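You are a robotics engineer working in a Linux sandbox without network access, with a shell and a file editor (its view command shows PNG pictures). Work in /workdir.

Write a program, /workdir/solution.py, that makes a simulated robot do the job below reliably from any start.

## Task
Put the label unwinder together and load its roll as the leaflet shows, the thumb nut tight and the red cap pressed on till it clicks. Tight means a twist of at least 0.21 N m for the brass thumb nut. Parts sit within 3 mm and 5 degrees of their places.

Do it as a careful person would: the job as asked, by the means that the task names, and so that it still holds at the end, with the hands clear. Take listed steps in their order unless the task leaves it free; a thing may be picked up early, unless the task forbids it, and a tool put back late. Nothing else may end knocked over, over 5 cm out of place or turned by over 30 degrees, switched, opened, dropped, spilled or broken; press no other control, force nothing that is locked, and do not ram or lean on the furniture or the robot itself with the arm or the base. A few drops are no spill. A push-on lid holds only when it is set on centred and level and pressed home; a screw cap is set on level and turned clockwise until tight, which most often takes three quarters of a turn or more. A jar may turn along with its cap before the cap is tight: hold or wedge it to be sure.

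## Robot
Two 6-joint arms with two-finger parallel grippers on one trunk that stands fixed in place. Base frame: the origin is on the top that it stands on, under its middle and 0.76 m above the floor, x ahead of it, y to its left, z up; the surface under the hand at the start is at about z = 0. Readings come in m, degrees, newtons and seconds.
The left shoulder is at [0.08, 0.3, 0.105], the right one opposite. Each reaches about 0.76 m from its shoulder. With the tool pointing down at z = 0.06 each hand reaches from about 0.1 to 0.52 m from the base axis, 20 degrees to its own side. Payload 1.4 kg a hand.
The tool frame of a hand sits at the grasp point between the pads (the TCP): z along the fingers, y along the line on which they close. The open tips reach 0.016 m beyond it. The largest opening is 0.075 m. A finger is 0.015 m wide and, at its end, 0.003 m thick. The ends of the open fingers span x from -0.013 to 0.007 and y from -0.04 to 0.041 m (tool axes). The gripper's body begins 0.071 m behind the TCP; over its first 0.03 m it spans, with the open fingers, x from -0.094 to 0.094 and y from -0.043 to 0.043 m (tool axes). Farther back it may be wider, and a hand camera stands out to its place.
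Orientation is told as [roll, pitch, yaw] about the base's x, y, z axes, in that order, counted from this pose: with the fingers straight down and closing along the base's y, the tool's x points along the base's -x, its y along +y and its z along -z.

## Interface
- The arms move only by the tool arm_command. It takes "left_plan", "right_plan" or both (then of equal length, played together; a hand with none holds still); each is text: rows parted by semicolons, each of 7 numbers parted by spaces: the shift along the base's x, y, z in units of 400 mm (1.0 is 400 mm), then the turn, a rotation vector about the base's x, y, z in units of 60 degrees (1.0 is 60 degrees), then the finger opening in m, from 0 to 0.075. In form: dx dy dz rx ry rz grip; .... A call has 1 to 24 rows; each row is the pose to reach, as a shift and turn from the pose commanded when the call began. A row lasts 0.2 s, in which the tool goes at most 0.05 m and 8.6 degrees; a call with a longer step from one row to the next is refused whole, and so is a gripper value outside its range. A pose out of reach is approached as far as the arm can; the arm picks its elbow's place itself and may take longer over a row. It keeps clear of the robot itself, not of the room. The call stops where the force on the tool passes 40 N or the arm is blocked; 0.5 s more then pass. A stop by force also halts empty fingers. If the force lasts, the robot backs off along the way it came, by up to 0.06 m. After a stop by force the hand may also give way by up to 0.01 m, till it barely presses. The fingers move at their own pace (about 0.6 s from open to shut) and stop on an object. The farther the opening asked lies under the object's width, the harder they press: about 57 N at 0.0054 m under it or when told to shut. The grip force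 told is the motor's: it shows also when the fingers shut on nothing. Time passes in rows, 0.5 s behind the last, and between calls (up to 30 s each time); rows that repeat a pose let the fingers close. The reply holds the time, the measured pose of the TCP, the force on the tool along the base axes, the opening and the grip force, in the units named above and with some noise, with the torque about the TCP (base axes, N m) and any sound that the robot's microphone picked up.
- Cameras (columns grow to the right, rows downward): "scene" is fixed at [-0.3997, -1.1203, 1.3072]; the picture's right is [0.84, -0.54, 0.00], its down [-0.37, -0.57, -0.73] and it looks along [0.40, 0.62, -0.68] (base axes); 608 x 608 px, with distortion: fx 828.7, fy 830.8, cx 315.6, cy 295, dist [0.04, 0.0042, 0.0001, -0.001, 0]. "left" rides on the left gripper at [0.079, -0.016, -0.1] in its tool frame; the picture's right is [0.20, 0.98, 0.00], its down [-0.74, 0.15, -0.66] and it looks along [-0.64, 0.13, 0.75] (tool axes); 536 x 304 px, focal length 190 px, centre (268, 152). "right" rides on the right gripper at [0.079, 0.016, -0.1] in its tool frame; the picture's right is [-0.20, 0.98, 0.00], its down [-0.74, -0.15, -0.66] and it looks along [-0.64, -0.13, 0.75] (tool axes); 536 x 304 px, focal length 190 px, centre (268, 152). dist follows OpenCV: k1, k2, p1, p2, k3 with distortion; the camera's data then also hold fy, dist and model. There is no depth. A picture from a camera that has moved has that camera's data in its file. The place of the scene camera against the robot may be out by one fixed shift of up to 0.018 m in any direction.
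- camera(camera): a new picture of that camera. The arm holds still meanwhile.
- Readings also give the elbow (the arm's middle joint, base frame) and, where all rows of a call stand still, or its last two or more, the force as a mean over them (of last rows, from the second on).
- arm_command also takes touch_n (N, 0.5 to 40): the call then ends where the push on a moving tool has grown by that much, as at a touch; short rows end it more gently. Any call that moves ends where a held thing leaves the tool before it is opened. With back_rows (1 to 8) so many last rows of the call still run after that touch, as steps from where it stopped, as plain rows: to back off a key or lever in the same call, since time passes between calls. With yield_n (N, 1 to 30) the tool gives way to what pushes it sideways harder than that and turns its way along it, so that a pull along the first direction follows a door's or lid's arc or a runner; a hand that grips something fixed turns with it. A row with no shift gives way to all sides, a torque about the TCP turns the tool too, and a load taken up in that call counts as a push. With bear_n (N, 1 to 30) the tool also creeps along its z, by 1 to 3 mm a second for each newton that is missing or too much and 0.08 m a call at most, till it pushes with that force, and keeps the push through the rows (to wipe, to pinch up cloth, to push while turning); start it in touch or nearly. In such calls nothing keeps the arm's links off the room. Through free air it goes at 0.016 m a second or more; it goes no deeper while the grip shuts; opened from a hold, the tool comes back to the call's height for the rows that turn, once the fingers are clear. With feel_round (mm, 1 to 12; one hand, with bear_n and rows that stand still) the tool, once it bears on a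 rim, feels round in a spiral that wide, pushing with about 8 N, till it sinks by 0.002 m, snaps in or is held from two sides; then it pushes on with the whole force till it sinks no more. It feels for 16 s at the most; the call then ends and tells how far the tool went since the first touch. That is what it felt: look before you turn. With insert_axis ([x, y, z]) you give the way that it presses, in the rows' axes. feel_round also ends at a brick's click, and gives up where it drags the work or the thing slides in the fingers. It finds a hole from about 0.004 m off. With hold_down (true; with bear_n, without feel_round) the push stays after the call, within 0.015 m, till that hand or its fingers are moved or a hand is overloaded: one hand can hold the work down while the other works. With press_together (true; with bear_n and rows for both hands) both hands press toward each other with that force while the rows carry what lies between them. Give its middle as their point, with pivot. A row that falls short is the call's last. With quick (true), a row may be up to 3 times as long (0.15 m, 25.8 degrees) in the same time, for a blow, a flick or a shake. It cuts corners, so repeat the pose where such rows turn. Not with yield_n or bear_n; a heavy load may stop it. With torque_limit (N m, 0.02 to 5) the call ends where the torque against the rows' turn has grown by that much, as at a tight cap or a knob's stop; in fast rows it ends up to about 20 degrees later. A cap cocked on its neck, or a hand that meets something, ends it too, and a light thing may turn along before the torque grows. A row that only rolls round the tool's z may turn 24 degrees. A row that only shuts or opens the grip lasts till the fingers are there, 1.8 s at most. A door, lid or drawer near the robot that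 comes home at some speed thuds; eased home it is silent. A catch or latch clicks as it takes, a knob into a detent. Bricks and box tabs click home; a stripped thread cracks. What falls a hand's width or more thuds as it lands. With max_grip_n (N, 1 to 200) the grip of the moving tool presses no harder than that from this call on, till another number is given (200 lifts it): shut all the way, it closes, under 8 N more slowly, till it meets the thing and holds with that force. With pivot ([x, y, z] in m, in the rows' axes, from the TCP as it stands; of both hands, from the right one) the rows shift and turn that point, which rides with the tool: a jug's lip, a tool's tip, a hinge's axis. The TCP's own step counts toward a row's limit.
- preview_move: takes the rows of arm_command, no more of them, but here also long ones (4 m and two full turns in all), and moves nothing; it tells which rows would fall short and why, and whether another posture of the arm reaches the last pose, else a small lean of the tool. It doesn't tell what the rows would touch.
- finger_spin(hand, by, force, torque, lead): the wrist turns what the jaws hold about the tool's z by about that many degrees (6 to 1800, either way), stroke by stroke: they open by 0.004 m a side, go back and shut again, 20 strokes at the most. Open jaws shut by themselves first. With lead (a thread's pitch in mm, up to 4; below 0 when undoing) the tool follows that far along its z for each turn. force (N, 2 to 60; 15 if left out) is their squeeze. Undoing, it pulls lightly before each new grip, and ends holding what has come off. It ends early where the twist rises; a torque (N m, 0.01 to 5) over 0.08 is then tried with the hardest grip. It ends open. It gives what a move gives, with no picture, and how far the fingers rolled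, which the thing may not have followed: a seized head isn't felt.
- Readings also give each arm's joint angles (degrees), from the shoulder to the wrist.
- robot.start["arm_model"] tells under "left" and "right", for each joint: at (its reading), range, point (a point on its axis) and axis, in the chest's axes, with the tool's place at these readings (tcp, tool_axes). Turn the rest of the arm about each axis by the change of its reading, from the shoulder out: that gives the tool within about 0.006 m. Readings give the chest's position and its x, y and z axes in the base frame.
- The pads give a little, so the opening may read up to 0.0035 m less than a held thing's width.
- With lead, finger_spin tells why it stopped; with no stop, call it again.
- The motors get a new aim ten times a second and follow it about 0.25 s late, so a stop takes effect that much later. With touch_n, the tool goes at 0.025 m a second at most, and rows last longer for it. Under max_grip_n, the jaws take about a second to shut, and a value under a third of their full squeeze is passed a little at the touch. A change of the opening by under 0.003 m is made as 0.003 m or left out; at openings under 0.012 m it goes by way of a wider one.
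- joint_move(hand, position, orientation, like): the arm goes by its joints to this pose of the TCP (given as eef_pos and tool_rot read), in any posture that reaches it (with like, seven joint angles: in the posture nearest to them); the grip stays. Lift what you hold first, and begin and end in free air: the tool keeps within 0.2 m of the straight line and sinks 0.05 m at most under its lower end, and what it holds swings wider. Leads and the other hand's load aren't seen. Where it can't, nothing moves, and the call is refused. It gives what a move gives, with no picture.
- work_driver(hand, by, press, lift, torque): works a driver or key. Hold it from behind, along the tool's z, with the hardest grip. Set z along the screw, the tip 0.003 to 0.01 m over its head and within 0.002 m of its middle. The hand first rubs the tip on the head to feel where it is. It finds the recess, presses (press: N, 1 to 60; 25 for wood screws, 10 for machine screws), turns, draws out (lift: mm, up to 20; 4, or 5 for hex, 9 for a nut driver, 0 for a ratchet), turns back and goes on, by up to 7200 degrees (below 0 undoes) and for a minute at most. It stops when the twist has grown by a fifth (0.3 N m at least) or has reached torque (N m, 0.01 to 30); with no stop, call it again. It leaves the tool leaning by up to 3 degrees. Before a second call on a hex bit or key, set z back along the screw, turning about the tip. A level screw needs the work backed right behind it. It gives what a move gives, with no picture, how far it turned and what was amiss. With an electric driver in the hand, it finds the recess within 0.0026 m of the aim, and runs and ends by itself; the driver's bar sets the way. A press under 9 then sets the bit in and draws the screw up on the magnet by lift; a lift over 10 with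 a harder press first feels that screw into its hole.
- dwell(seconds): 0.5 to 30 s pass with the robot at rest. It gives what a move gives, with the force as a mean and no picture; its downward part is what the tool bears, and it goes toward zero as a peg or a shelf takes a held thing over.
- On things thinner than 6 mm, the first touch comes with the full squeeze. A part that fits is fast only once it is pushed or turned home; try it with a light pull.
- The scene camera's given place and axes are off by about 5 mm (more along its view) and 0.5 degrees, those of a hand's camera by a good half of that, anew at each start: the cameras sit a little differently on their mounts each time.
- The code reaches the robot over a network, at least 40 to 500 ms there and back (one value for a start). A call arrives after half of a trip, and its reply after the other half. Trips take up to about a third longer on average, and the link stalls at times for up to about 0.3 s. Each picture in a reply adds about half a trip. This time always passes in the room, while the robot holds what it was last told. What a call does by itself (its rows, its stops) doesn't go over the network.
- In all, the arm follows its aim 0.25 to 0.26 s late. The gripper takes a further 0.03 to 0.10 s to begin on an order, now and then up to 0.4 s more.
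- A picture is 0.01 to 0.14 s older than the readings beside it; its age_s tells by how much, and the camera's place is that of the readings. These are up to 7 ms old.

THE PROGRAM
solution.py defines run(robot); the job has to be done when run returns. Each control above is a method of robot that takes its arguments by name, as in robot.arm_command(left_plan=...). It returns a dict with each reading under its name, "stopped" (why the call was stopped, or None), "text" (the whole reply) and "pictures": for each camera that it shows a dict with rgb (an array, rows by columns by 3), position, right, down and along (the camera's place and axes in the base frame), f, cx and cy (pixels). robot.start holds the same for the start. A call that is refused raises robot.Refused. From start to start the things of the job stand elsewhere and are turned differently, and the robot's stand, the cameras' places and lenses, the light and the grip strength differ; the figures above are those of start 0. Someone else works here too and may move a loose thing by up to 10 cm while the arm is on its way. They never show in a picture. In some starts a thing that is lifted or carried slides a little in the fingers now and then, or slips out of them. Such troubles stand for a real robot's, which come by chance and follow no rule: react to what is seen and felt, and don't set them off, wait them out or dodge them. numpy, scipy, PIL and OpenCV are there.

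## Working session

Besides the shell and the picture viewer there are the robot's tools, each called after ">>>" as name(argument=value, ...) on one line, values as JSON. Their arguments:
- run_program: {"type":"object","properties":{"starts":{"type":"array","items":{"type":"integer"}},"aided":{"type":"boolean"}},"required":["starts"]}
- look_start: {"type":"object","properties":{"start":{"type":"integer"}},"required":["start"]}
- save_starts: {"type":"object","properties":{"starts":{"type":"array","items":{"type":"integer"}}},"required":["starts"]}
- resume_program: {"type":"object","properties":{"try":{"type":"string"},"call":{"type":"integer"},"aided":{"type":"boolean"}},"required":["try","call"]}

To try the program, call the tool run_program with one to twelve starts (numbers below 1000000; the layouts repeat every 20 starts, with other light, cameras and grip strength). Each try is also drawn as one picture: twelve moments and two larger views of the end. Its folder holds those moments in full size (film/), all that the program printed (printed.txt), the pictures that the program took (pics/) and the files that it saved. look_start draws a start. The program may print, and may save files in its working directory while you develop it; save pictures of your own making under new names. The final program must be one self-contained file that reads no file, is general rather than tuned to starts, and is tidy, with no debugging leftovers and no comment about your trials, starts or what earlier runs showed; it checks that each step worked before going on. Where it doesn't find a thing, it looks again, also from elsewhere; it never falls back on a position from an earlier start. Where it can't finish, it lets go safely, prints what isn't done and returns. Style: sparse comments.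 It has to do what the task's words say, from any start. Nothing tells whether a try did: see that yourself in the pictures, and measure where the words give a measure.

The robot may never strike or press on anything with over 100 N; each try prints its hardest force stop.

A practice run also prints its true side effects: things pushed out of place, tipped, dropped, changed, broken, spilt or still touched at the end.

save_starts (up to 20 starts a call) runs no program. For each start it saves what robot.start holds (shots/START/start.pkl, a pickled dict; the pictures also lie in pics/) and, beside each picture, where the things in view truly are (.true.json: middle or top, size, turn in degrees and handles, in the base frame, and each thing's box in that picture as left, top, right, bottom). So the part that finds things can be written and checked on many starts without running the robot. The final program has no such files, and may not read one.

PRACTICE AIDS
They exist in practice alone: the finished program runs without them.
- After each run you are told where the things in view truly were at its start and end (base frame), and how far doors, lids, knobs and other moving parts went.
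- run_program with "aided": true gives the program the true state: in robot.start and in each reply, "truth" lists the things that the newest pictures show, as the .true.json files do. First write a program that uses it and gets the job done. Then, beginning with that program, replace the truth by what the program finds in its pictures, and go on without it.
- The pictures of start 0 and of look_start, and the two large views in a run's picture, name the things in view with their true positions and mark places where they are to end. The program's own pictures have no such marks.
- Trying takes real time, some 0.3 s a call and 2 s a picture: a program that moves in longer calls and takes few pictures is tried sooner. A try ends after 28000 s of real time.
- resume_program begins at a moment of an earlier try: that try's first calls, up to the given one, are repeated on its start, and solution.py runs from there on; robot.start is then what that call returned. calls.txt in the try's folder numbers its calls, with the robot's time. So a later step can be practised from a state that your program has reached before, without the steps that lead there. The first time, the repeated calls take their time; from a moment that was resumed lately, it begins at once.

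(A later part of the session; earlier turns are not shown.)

```bash
cd /workdir/dev && cat c_find.py d_hand.py
```

```text
def ground_points(shot, height, step):
    """Where the sight lines of a grid of pixels meet a level plane."""
    camera = shot.camera(shot.hand.errors.belief.mean)
    columns, rows = np.meshgrid(np.arange(2, shot.rgb.shape[1] - 2, step), np.arange(2, shot.BODY_ROW, step))
    rays = np.c_[(np.c_[columns.ravel(), rows.ravel()] - shot.centre) / shot.focal, np.ones(columns.size)]
    rays = rays @ camera[:3, :3].T
    rays = rays[unit(rays)[:, 2] < -0.3]
    return camera[:3, 3] + rays * (height - camera[2, 3]) / rays[:, 2:]


def spun(points, angles):
    """The points turned about z by each of the angles."""
    cos, sin = np.cos(angles)[:, None], np.sin(angles)[:, None]
    x, y, z = points.T
    return np.stack([cos * x - sin * y, sin * x + cos * y, z + 0 * cos], axis=-1).astype(np.float32)


def peaks(scores, places, apart, count):
    chosen, scores = [], scores.copy()
    while len(chosen) < count and len(scores) and scores.max() > 0:
        chosen.append(scores.argmax())
        scores[np.linalg.norm(places - places[chosen[-1]], axis=1) < apart] = 0
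    return chosen


def open_view(shot):
    """A picture that is 1 where the room shows and 0 on the hand."""
    rows, columns = np.mgrid[0:shot.rgb.shape[0]:2, 0:shot.rgb.shape[1]:2] + 1.0
    rays = np.c_[(np.c_[columns.ravel(), rows.ravel()] - shot.centre) / shot.focal, np.ones(rows.size)]
    clear = shot.clear(rays * 0.3, shot.hand.errors.belief.mean).reshape(rows.shape)
    return cv2.resize(clear.astype(np.float32), shot.rgb.shape[1::-1], interpolation=cv2.INTER_NEAREST)


def plate_candidates(shot, count=4):
    """Poses at which a bright rectangle of the plate's size stands out from the top."""
    to_camera = inverse(shot.camera(shot.hand.errors.belief.mean)).astype(np.float32)
    grey, view = cv2.GaussianBlur(np.log(shot.rgb.mean(axis=2) + 10), (0, 0), 1.5), open_view(shot)
    places = ground_points(shot, PLATE_TOP, 5)
    places = places[np.linalg.norm(places - inverse(to_camera)[:3, 3], axis=1) < 0.6].astype(np.float32)
    rim = np.array([[x, y, 0] for x in np.linspace(-0.8, 0.8, 6) for y in (-1, 1)]
                   + [[x, y, 0] for x in (-1, 1) for y in np.linspace(-0.7, 0.7, 4)]) * np.r_[PLATE_HALF, 0]
    outward = np.where(np.abs(rim) >= np.r_[PLATE_HALF, 1] - 1e-6, np.sign(rim), 0) * 9 * MM
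    yaws, scores = np.arange(0, 180, 6) * DEG, []
    for inner, outer in zip(spun(rim - outward, yaws), spun(rim + outward, yaws)):
        inner, outer = (shot.pixels(apply(to_camera, places[:, None] + ring)) for ring in (inner, outer))
        seen = shot.sample(inner, view) * shot.sample(outer, view)
        step = np.clip((shot.sample(inner, grey) - shot.sample(outer, grey)) / 0.6, -1, 1)
        scores.append((np.where(seen > 0.5, step - 0.3, 0)).mean(axis=1))
    scores = np.array(scores)
    return [frame(places[i] * [1, 1, 0], rot(UP * yaws[scores[:, i].argmax()]))
            for i in peaks(scores.max(axis=0), places, 0.04, count)]


def edge_tensor(shot):
    """Per pixel, how clearly an edge runs there, as the cosine and sine of twice its normal's angle."""
    smooth = cv2.GaussianBlur(np.log(shot.rgb + 25), (0, 0), 0.9)
    across, down = (cv2.Sobel(smooth, cv2.CV_32F, *order) / 8 for order in ((1, 0), (0, 1)))
    xx, yy, xy = (cv2.GaussianBlur(product.mean(axis=2), (0, 0), 0.6)
                  for product in (across * across, down * down, across * down))
    return np.dstack([xx - yy, 2 * xy]) / (xx + yy + 0.025 ** 2)[..., None]


def face_ring(part):
    top = part.sections[0, 2]
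    inner = part.sections[1, 0] if top < part.height else part.bore * 1.15
    return np.array([(part.radius + inner) / 2 * heading(angle) + top * UP for angle in np.arange(8) * np.pi / 4])


def template(part, pose):
    """Forty points on the edges that show from along x, and as many a little further along these edges."""
    eye = apply(inverse(pose), [0.16, 0, 0.2])
    points, tangents = part.outline(eye).arrays()[:2]
    seen = ~np.any([behind_cylinder(points, eye, axis, radius - 0.3 * MM, low + 0.2 * MM, high - 0.2 * MM)
                    for axis, radius, low, high in part.solids], axis=0)
    chosen = np.flatnonzero(seen)[np.linspace(0, seen.sum() - 1, 40).astype(int)]
    return apply(pose, points[chosen]), apply(pose, (points + tangents * MM)[chosen])


def part_candidates(shot, part, places, attitudes, count=3):
    """The poses at which the part's outline and colour show best, each with a score."""
    def project(batch, offsets):
        facing = np.arctan2(eye[1] - batch[:, 1], eye[0] - batch[:, 0])
        return shot.pixels(apply(to_camera, batch[:, None] + spun(offsets, facing)))

    def rate(batch, pose):
        score, ring = np.zeros(len(batch)), project(batch, apply(pose, face_ring(part)))
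        shows = shot.sample(ring, view) > 0.5
        colour = (shot.sample(ring) * shows[..., None]).sum(axis=1) / np.maximum(shows.sum(axis=1), 1)[:, None]
        likely = part.looks_right(colour, bleached=True) & (shows.sum(axis=1) >= 4)
        if not likely.any():
            return score
        batch, colour = batch[likely], colour[likely]
        pixels, ahead = (project(batch, points) for points in template(part, pose))
        u, v = np.moveaxis(unit(ahead - pixels), -1, 0)
        edges = shot.sample(pixels, tensor)
        match = (edges[..., 0] * (v * v - u * u) - edges[..., 1] * 2 * u * v) * shot.sample(pixels, view)
        score[likely] = match.mean(axis=1) * np.where(part.looks_right(colour), 1, 0.85)
        if pose[2, 2] > 0.7 and not part.blind:
            middle = shot.sample(project(batch, part.height * UP[None]))[:, 0]
            darkness = np.clip(2 * (1 - (middle.mean(axis=1) + 5) / (colour.mean(axis=1) + 5)), 0, 1)
            score[likely] *= 0.6 + 0.4 * darkness
        return score

    camera = shot.camera(shot.hand.errors.belief.mean)
    to_camera, eye = inverse(camera).astype(np.float32), camera[:3, 3]
    places = places[np.linalg.norm(places - eye, axis=1) < 0.55]
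    if not len(places):
        return
    view, tensor = open_view(shot), edge_tensor(shot)
    batches = np.array_split(places.astype(np.float32), len(places) // 8000 + 1)
    scores = np.array([np.concatenate([rate(batch, part.resting(np.zeros(3), axes)) for batch in batches])
                       for axes in attitudes])
    for i in peaks(scores.max(axis=0), places, part.radius, count):
        facing = rot(UP * np.arctan2(*(eye - places[i])[1::-1]))
        yield scores[:, i].max(), part.resting(places[i], facing @ attitudes[scores[:, i].argmax()])


def posts_show(shot, pose):
    """How clearly the spindle and the post's foot stand out from a plate at this pose."""
    x = shot.hand.errors.belief.mean
    view, total = inverse(shot.camera(x)) @ pose, 0.0
    for axis, radius, heights in [(SPINDLE[:2], 4 * MM, (0.02, 0.05)), (POST[:2], 8 * MM, (0.016, 0.024))]:
        side = unit(np.cross(inverse(view)[:3, 3] - np.r_[axis, 0], UP)) * (radius + 4 * MM)
        points = apply(view, [[np.r_[axis, z] + k * side for k in (-1, 0, 1)] for z in np.linspace(*heights, 6)])
        grey = np.log(shot.sample(shot.pixels(points)).mean(axis=2) + 10)
        seen = shot.clear(points.reshape(-1, 3), x).reshape(-1, 3).all(axis=1)
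        total += np.mean(np.clip(np.abs(grey[:, ::2] - grey[:, 1:2]).min(axis=1), 0, 0.3) * seen)
    return total


def busyness(shot, spots, radius):
    """How many edges show on the top round each of the spots; 1 where it cannot be seen."""
    disc = np.array([[x, y, 0] for x in np.linspace(-1, 1, 31) for y in np.linspace(-1, 1, 31) if np.hypot(x, y) <= 1])
    pixels = shot.pixels(apply(inverse(shot.camera(shot.hand.errors.belief.mean)), spots[:, None] + disc * radius))
    edges = np.linalg.norm(shot.sample(pixels, edge_tensor(shot)), axis=-1) > 0.6
    shows = shot.sample(pixels, open_view(shot)) > 0.5
    return np.where(shows.mean(axis=1) > 0.6, (edges & shows).sum(axis=1) / (shows.sum(axis=1) + 1), 1.0)


def between(start, end, share):
    turn = rotvec(end[:3, :3] @ start[:3, :3].T)
    return frame(start[:3, 3] + share * (end[:3, 3] - start[:3, 3]), rot(share * turn) @ start[:3, :3])


def gap(start, end):
    """The distance and the angle between two poses."""
    return np.linalg.norm(end[:3, 3] - start[:3, 3]), np.linalg.norm(rotvec(end[:3, :3] @ start[:3, :3].T))


def level_gap(first, second):
    return np.linalg.norm((first - second)[..., :2], axis=-1)


def raised(pose, height):
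    return frame(UP * height) @ pose


class Hand:
    """One arm. Poses given to it are true poses; it works out the readings that go with them."""

    OPEN = 0.075
    HEIGHT = 0.15

    def __init__(self, robot, belief, side):
        self.robot, self.belief, self.side = robot, belief, side
        self.chain, self.errors = Chain(robot.start, side), ArmErrors(belief, side)
        self.grip, self.held, self.sounds = self.OPEN, None, ""
        self.rest = self.polar_pose(0.18, -50 * DEG if side == "right" else 0.0, 0.175, 9 * DEG)
        self.note(robot.start)

    def reading(self, name):
        return np.array(self.reply[f"{self.side}_{name}"], float)

    def note(self, reply):
        """Takes in a reply. Returns why the call was stopped, or None."""
        self.reply = reply
        self.angles, self.opening = self.reading("joint angles")[JOINTS] * DEG, float(self.reading("opening"))
        axes = Rotation.from_euler("xyz", self.reading("tool_rot"), degrees=True).as_matrix() @ tool_axes(0)
        self.posture = Posture(self.chain, self.angles, frame(self.reading("eef_pos"), axes))
        self.errors.moved_to(self.angles)
        self.sounds += f" {reply.get('heard') or ''}"
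        if self.held and self.opening < self.held.width - 6 * MM:
            part, self.held = self.held, None
            part.lose(part.position())
            raise Setback(f"the {part.name} slipped out of the fingers")
        return reply.get("stopped")

    def shoot(self):
        shot = Shot(self.robot.camera(camera=self.side)["pictures"][self.side], self)
        self.posture = shot.posture
        return shot

    def pose(self, x=None):
        return self.errors.tool(self.posture, self.belief.mean if x is None else x)

    def reading_for(self, goal):
        read = goal @ inverse(self.pose()) @ self.posture.read
        distance, angle = gap(self.posture.read, read)
        if distance > 0.01 or angle > 2 * DEG:
            for _ in range(2):
                posture = Posture(self.chain, self.chain.solve(read, 0.0)[0], read)
                read = goal @ inverse(self.errors.tool(posture, self.belief.mean)) @ read
        return read

    def reaches(self, goal):
        """Whether the joints allow the pose, with the gripper and its camera clear of the shoulder."""
        read = self.reading_for(goal)
        camera = (read @ self.errors.nominal_mount)[:3, 3] - self.chain.root
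        return (np.hypot(np.hypot(*camera[:2]), max(camera[2] - 0.105, 0)) > 0.096
                and self.chain.polar(read[:3, 3])[0] > np.interp(read[2, 3], [0.05, 0.14], [0.134, 0.105])
                and self.chain.solve(read, 4 * DEG)[1])

    def lean(self):
        """The lean at which the held part is upright."""
        upright = self.held.local(self.belief.mean)[:3, 2]
        return np.arctan2(-upright[0], -upright[2])

    def height(self):
        """The height at which the hand and what it holds pass over spindle and post."""
        return max(self.HEIGHT, 0.128 + self.held.local(self.belief.mean)[2, 3]) if self.held else self.HEIGHT

    def command(self, reads, **options):
        now = self.posture.read
        rows = [np.r_[(read[:3, 3] - now[:3, 3]) / 0.4, rotvec(read[:3, :3] @ now[:3, :3].T) / (60 * DEG), self.grip]
                for read in reads]
        plan = "; ".join(" ".join(f"{value:.5f}" for value in row) for row in rows)
        return self.note(self.robot.arm_command(**{f"{self.side}_plan": plan}, **options))

    def follow(self, goals, step=0.035, **options):
        """Goes through the poses in straight lines. Returns why it was stopped, or None."""
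        corners, stopped = [self.reading_for(goal) for goal in goals], None
        while corners and not stopped:
            rows, last = [], self.posture.read
            while corners and len(rows) < 24:
                distance, angle = gap(last, corners[0])
                count = max(1, int(np.ceil(max(distance / step, angle / (8 * DEG)))))
                new = [between(last, corners[0], (i + 1) / count) for i in range(count)]
                if len(rows) + count <= 24:
                    last = corners.pop(0)
                rows = (rows + new)[:24]
            stopped = self.command(rows, **options)
        return stopped

    def go(self, goal, tolerance=2 * MM, **options):
        for _ in range(3):
            if self.follow([goal], **options):
                raise Setback(f"the {self.side} arm was stopped")
            distance, angle = gap(self.pose(), goal)
            if distance < tolerance and angle < 0.7 * DEG:
                break

    def rise(self, height, step=0.02):
        return self.follow([raised(self.pose(), height)], step)

    def sink(self, depth):
        """Goes straight down. The soft arm falls behind where it meets something; then it returns False."""
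        start, asked = self.pose()[2, 3], 0.0
        while start - self.pose()[2, 3] < depth - 0.7 * MM:
            sunk = start - self.pose()[2, 3]
            step = np.clip(depth - sunk, 1.5 * MM, 10 * MM)
            if asked - sunk > 6 * MM or self.rise(-step, 4 * MM):
                return False
            asked += step
        return True

    def press(self, force, rows, **options):
        down = (self.posture.read @ inverse(self.pose()))[:3, :3] @ -UP
        self.command([self.posture.read] * rows, bear_n=force, insert_axis=[float(v) for v in down], **options)

    def set_grip(self, opening, **options):
        self.grip = float(np.clip(opening, 0, self.OPEN))
        self.command([self.posture.read] * 4, **options)

    def twist(self):
        """The mean torque against a clockwise turn of the tool."""
        self.note(self.robot.dwell(seconds=1.0))
        return -self.reading("wrist_torque") @ self.posture.read[:3, 2]

    def polar_pose(self, radius, bearing, height, lean, swivel=0.0):
        return frame(self.chain.root + radius * heading(bearing) + height * UP, tool_axes(bearing + swivel, lean))

    def aloft(self, radius, bearing):
        radius = np.clip(radius, 0.17, 0.46)
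        if not self.held:
            return self.polar_pose(radius, bearing, 0.175, np.interp(radius, [0.2, 0.46], [9, 26]) * DEG)
        lean = max(self.lean(), np.interp(radius, [0.27, 0.46], [2, 22]) * DEG)
        return self.polar_pose(radius, bearing, self.height(), lean)

    def vantage(self, radius, bearing, least_lean=0.0, swivel=0.0):
        """A pose to look down from, clear of all that stands on the top."""
        radius, least_lean = np.clip(radius, 0.12, 0.36), self.lean() if self.held else least_lean
        poses = (self.polar_pose(radius, bearing, self.height(), least_lean + more * DEG, swivel)
                 for more in range(0, 30, 4))
        return next(filter(self.reaches, poses), self.aloft(radius, bearing))

    def route(self, goal):
        """Up, in towards the shoulder, round and out again."""
        start, high = self.pose(), self.height() - (0.008 if self.held else 0.015)
        (radius, bearing), (end_radius, end_bearing) = (self.chain.polar(pose[:3, 3]) for pose in (start, goal))
        if min(start[2, 3], goal[2, 3]) > high and gap(start, goal)[0] < 0.12:
            return [goal]
        path = [self.aloft(radius, bearing)] if start[2, 3] < (high if self.held else 0.16) else []
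        turn = end_bearing - bearing
        if abs(turn) > 20 * DEG:
            inner = min(max(radius, end_radius), 0.27)
            path += [self.aloft(inner, b) for b in np.linspace(bearing, end_bearing, int(abs(turn) / 0.4) + 2)]
        if goal[2, 3] < high:
            path.append(self.aloft(end_radius, end_bearing))
        return path + [goal]

    def travel(self, goal):
        stopped = self.follow(self.route(goal), 0.025 if self.held else 0.035)
        if stopped:
            raise Setback(f"the {self.side} arm was stopped on its way: {stopped}")
        distance, angle = gap(self.pose(), goal)
        if distance > 5 * MM or angle > 1.5 * DEG:
            self.follow([goal])
```

```bash
cd /workdir/dev && cat e_job.py
```

```text
GREY = [(-0.3, 0.3), (-0.35, 0.4)]
BLUE = [(-1.5, -0.05), (0.25, 1.5)]
ORANGE = [(0.25, 1.5), (-2, -0.15)]
BRASS = [(0, 0.55), (-2, -0.25)]
RED = [(0.45, 3), (-0.4, 0.4)]

# Heights of a part's underside: at the rim it has to get over, where it is let go, and where it belongs.
Seat = namedtuple("Seat", "peg rim release rest")


class Scene:
    """What is known about the things, kept up to date from the hand cameras."""

    def __init__(self, belief):
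        self.belief = belief
        self.base, self.landmark = Base(belief, "base"), None
        self.collar = Part(belief, "brake collar", [(16.7, 0, 12)], 4.1, GREY,
                           Seat(SPINDLE, 0.107, 0.029, PLATE_TOP))
        self.blue = Part(belief, "blue hub flange", [(48.4, 0, 3), (12.2, 3, 24), (10.1, 24, 26)], 4.1, BLUE,
                         Seat(SPINDLE, 0.107, 0.028, 0.026), gripped=1)
        self.roll = Part(belief, "label roll", [(29.1, 0, 42)], 12.6, GREY,
                         Seat(SPINDLE, 0.052, 0.031, 0.029))
        self.orange = Part(belief, "orange top flange", [(48.4, 0, 3), (15.9, 3, 16.8)], 4.1, ORANGE,
                           Seat(SPINDLE, 0.107, 0.073, 0.071), gripped=1)
        self.nut = Part(belief, "thumb nut", [(14.1, 5, 16), (9, 0, 5)], 3.9, BRASS,
                        Seat(SPINDLE, 0.107, 0.097, 0.088))
        self.roller = Part(belief, "guide roller", [(10.9, 0, 50)], 3, GREY,
                           Seat(POST, 0.087, 0.028, FOOT_TOP))
        self.cap = Part(belief, "red cap", [(8.9, 0, 13), (6.1, 13, 16)], 3, RED,
                        Seat(POST, 0.087, 0.082, 0.078), blind=True)
        self.parts = [self.collar, self.blue, self.roll, self.orange, self.nut, self.roller, self.cap]
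        self.flanges = [self.blue, self.orange]
        self.small_parts = [self.roll, self.roller, self.collar, self.nut, self.cap]

    def known(self):
        return [thing for thing in [self.base] + self.parts
                if not thing.lost and not (thing.parent is self.base and self.base.lost)]

    def missing_beside(self, thing):
        """The lost parts that are kept in one tray with the thing."""
        return [part for tray in (self.flanges, self.small_parts) if thing in tray for part in tray
                if part.lost or part is thing]

    def fit(self, shot, thing, reach, guess=None):
        return Fit(self.belief, shot, thing, self.known(), reach, guess)

    def blur(self, shot, thing):
        """How far the thing may lie from where it is expected in the picture, in pixels."""
        x, index = self.belief.mean, np.r_[shot.hand.errors.index, thing.variables()]
        probes = np.vstack([thing.outline(UP).arrays()[0][::15], np.zeros(3)])
        expected = shot.pixels(apply(shot.view(thing, x), probes))
        inside = (np.abs(expected - shot.centre) < shot.centre).all(axis=1)
        values, vectors = np.linalg.eigh(self.belief.cov[np.ix_(index, index)])
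        spread = np.zeros(len(probes))
        for value, vector in zip(values, vectors.T):
            nudged = x.copy()
            nudged[index] += vector * np.sqrt(max(value, 0)) / 10
            spread += np.sum((shot.pixels(apply(shot.view(thing, nudged), probes)) - expected) ** 2, axis=1) * 100
        return np.sqrt(np.median(spread[inside])) if inside.any() else 0.0

    def in_view(self, shot, thing, share, distance):
        x = self.belief.mean
        return (np.linalg.norm(shot.view(thing, x)[:3, 3]) < distance
                and Trace(shot, thing, self.known(), x, 1.5).share > share)

    def coloured_right(self, shot, part, x, bleached):
        points = apply(shot.view(part, x), face_ring(part))
        seen = shot.clear(points, x)
        colours = shot.sample(shot.pixels(points[None]))[0, seen]
        return seen.sum() < 2 or part.looks_right(np.median(colours, axis=0), bleached)

    def convincing(self, shot, thing, fit, expected_here):
        if thing is self.base:
            enough = fit.support > 0.7 if expected_here else fit.support > 0.9 and fit.share > 0.55
        elif self.coloured_right(shot, thing, fit.x, bleached=False):
            enough = fit.support > (0.5 if expected_here else 0.68)
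        else:
            enough = (fit.support > (0.65 if expected_here else 0.85)
                      and self.coloured_right(shot, thing, fit.x, bleached=True))
        return enough and fit.surprise < 5

    def candidates(self, shot, thing):
        """Poses at which the picture may show the thing."""
        if thing is self.base:
            return plate_candidates(shot)
        floors = {TRAY_FLOOR} | {top for top, _ in self.ledges(np.zeros((1, 3)), thing)}
        places = np.vstack([ground_points(shot, floor + thing.height, 1.5) - thing.height * UP for floor in floors])
        tops = np.max([np.where(inside, top, TRAY_FLOOR) for top, inside in self.ledges(places, thing)]
                      + [np.full(len(places), TRAY_FLOOR)], axis=0)
        eye, poses = shot.camera(self.belief.mean)[:3, 3], []
        others = [other for other in self.known() if other is not thing and other.parent is not shot.hand]
        attitudes = thing.attitudes(3.5 * MM / max(thing.height / 2, 7 * MM))[:None if thing.may_have_fallen else 1]
        for score, pose in part_candidates(shot, thing, places[np.abs(places[:, 2] - tops) < 0.1 * MM], attitudes):
            taken = False
            for other in others:
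                face, local_eye = apply(inverse(other.pose()), [apply(pose, thing.height * UP), eye])
                taken |= any(behind_cylinder(face[None], local_eye, *solid)[0] for solid in other.solids)
            debug('cand', thing.name, score, pose[:3, 3], pose[:3, 2], taken)
            if score > 0.42 and not taken:
                poses.append(pose)
        return poses

    def ledges(self, places, part):
        """The plate and the flanges on it, each as its height and which of the places lie over it."""
        if not self.base.lost:
            yield PLATE_TOP, self.base.distance(places) == 0
            for flange in self.flanges:
                if flange.parent is self.base and flange is not part:
                    yield flange.seat.rest + 3 * MM, level_gap(places, flange.position()) < flange.radius

    def track(self, shot, thing):
        """Fits a thing where it is expected."""
        reach = np.clip(2.5 * self.blur(shot, thing), 2.5, 14)
        sure, fit = reach < 6, self.fit(shot, thing, reach)
        if fit.surprise > 4 and fit.support > 0.75:
            self.belief.loosen(thing.index[:3], np.array([3, 3, 0 if thing is self.base else 2]) * MM)
            fit = self.fit(shot, thing, reach)
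        if not sure and not self.convincing(shot, thing, fit, sure):
            for pose in self.candidates(shot, thing):
                shift = ((apply(pose, thing.centre) - thing.middle()) * [1, 1, 0]) @ thing.anchor[:3, :3]
                if np.linalg.norm(shift) < 0.07:
                    guess = self.belief.mean.copy()
                    guess[thing.index[:3]] += shift
                    fit = max(fit, self.fit(shot, thing, 12 if thing is self.base else 4, guess),
                              key=lambda option: option.support)
        good = self.convincing(shot, thing, fit, sure)
        debug('track', shot, thing, fit, good, reach)
        if good:
            fit.accept()
            if thing.only_seen_from is None or np.linalg.norm(shot.camera(fit.x)[:3, 3] - thing.only_seen_from) > 0.025:
                thing.only_seen_from = None
                thing.seen_by.add(shot.hand.side)
        elif fit.support < 0.35 and fit.share > 0.6 and sure:
            thing.lost = True
        return good

    def track_landmark(self, shot):
        """Fits the collar or flange on the spindle, which pins the base down where little of its plate shows."""
        part = self.landmark
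        if part is None or self.base.lost or not self.in_view(shot, part, 0.12, 0.3):
            return False
        fit = self.fit(shot, part, np.clip(2.5 * self.blur(shot, part), 2.5, 6))
        good = fit.support > 0.6 and fit.surprise < 4
        debug('track', shot, part, fit, good, 77)
        if good:
            fit.accept()
        return good

    def track_held(self, shot, part):
        """Fits a held part, which may have slid or turned between the pads."""
        best = steady = self.fit(shot, part, max(2.5, 2.5 * self.blur(shot, part)))
        if steady.support < 0.8:
            saved = self.belief.cov.copy()
            self.belief.loosen(part.index, np.array([3 * MM, 0.2 * MM, 4 * MM, 0.3 * DEG, 5 * DEG, 0]))
            for slide, turn in [(slide, turn) for slide in (0, -5 * MM) for turn in (0, 9 * DEG, -9 * DEG)]:
                guess = self.belief.mean.copy()
                guess[part.index] += [-turn * part.height / 2, 0, slide, 0, turn, 0]
                fit = self.fit(shot, part, 5, guess)
                if fit.support > max(best.support, steady.support + 0.1):
                    best = fit
            self.belief.cov = saved
        debug('track', shot, part, best, best.support > 0.5, 0 if best is steady else 99)
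        if best.support > 0.5:
            best.accept()
        return best.support > 0.5

    def height_on_peg(self, shot, part):
        """Fits a part on its peg at whichever height it shows best. Returns that height, or None."""
        def fit_at(height):
            self.mount(part, height)
            return self.fit(shot, part, 2)

        def support_at(height):
            self.mount(part, height)
            return Trace(shot, part, self.known(), self.belief.mean, 1.5).support(self.belief.mean)

        heights = np.arange(part.seat.rest, part.seat.peg[2] + 2 * MM, MM)
        likely = peaks(np.array([support_at(height) for height in heights]), heights[:, None], 1.5 * MM, 3)
        fit = fit_at(heights[max([0] + likely, key=lambda i: fit_at(heights[i]).support + 0.08 * (i == 0))])
        good = fit.support > 0.55 and self.coloured_right(shot, part, fit.x, bleached=True)
        debug('peg', shot, part, fit, good, 2)
        return part.local(fit.x)[2, 3] if good else None

    def mount(self, part, height, play=(0.5, 0.5, 0.8)):
        part.put(frame(np.r_[part.seat.peg[:2], height]), np.array(play) * MM, parent=self.base)

    def settle(self, part):
        self.mount(part, part.seat.rest, (0.25, 0.25, 0.25))
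        if part is self.collar or part in self.flanges:
            self.landmark = part

    def adopt(self, shot, thing, poses, reach):
        """Takes the first of the poses for a lost thing that the picture bears out."""
        saved = self.belief.mean.copy(), self.belief.cov.copy(), dict(vars(thing))
        for pose in poses:
            if thing is self.base:
                thing.put(pose, [0.04, 0.04, 0], spin=10 * DEG)
            else:
                thing.put(pose, [0.04, 0.04, 2.5 * MM], 3 * DEG * thing.may_have_fallen, 10 * DEG * (pose[2, 2] ** 2 < 0.5))
            fit = self.fit(shot, thing, reach)
            good = self.convincing(shot, thing, fit, False)
            debug('adopt', shot, thing, fit, good, reach)
            if good:
                fit.accept()
                thing.only_seen_from = shot.camera(fit.x)[:3, 3]
                return True
        self.belief.mean, self.belief.cov = saved[:2]
        vars(thing).update(saved[2])
        return False

    def detect(self, shot, thing):
        base = self.base
        if thing is not base:
            return self.adopt(shot, thing, self.candidates(shot, thing), 3)
        ways = [frame(axes=rot(UP * turn)) for turn in (0, np.pi)]
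        options = [pose @ way for pose in self.candidates(shot, base) for way in ways[:2 if self.landmark else 1]]
        if not self.adopt(shot, base, options, 12):
            return False
        poses, scores = [base.pose() @ way for way in ways], []
        for pose in poses:
            base.put(pose, 0.0)
            x, mounted = self.belief.mean, [part for part in self.parts if part.parent is base]
            scores.append(posts_show(shot, pose)
                          + sum(Trace(shot, part, self.known(), x, 1.5).support(x) for part in mounted))
        debug('posts', scores)
        base.lost = True
        return abs(scores[1] - scores[0]) > 0.12 and self.adopt(shot, base, [poses[np.argmax(scores)]], 2)

    def update(self, shot, wanted=()):
        """Tracks all that the picture shows and searches it for the wanted things. Returns those seen."""
        base = self.base
        seen = [thing for thing in self.known() if thing.parent is None
                and self.in_view(shot, thing, *((0.2, 0.42) if thing is base else (0.4, 0.38)))
                and self.track(shot, thing)]
        if self.track_landmark(shot) and base not in seen:
            seen.append(base)
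        return seen + [thing for thing in wanted if thing not in seen and self.detect(shot, thing)]
```

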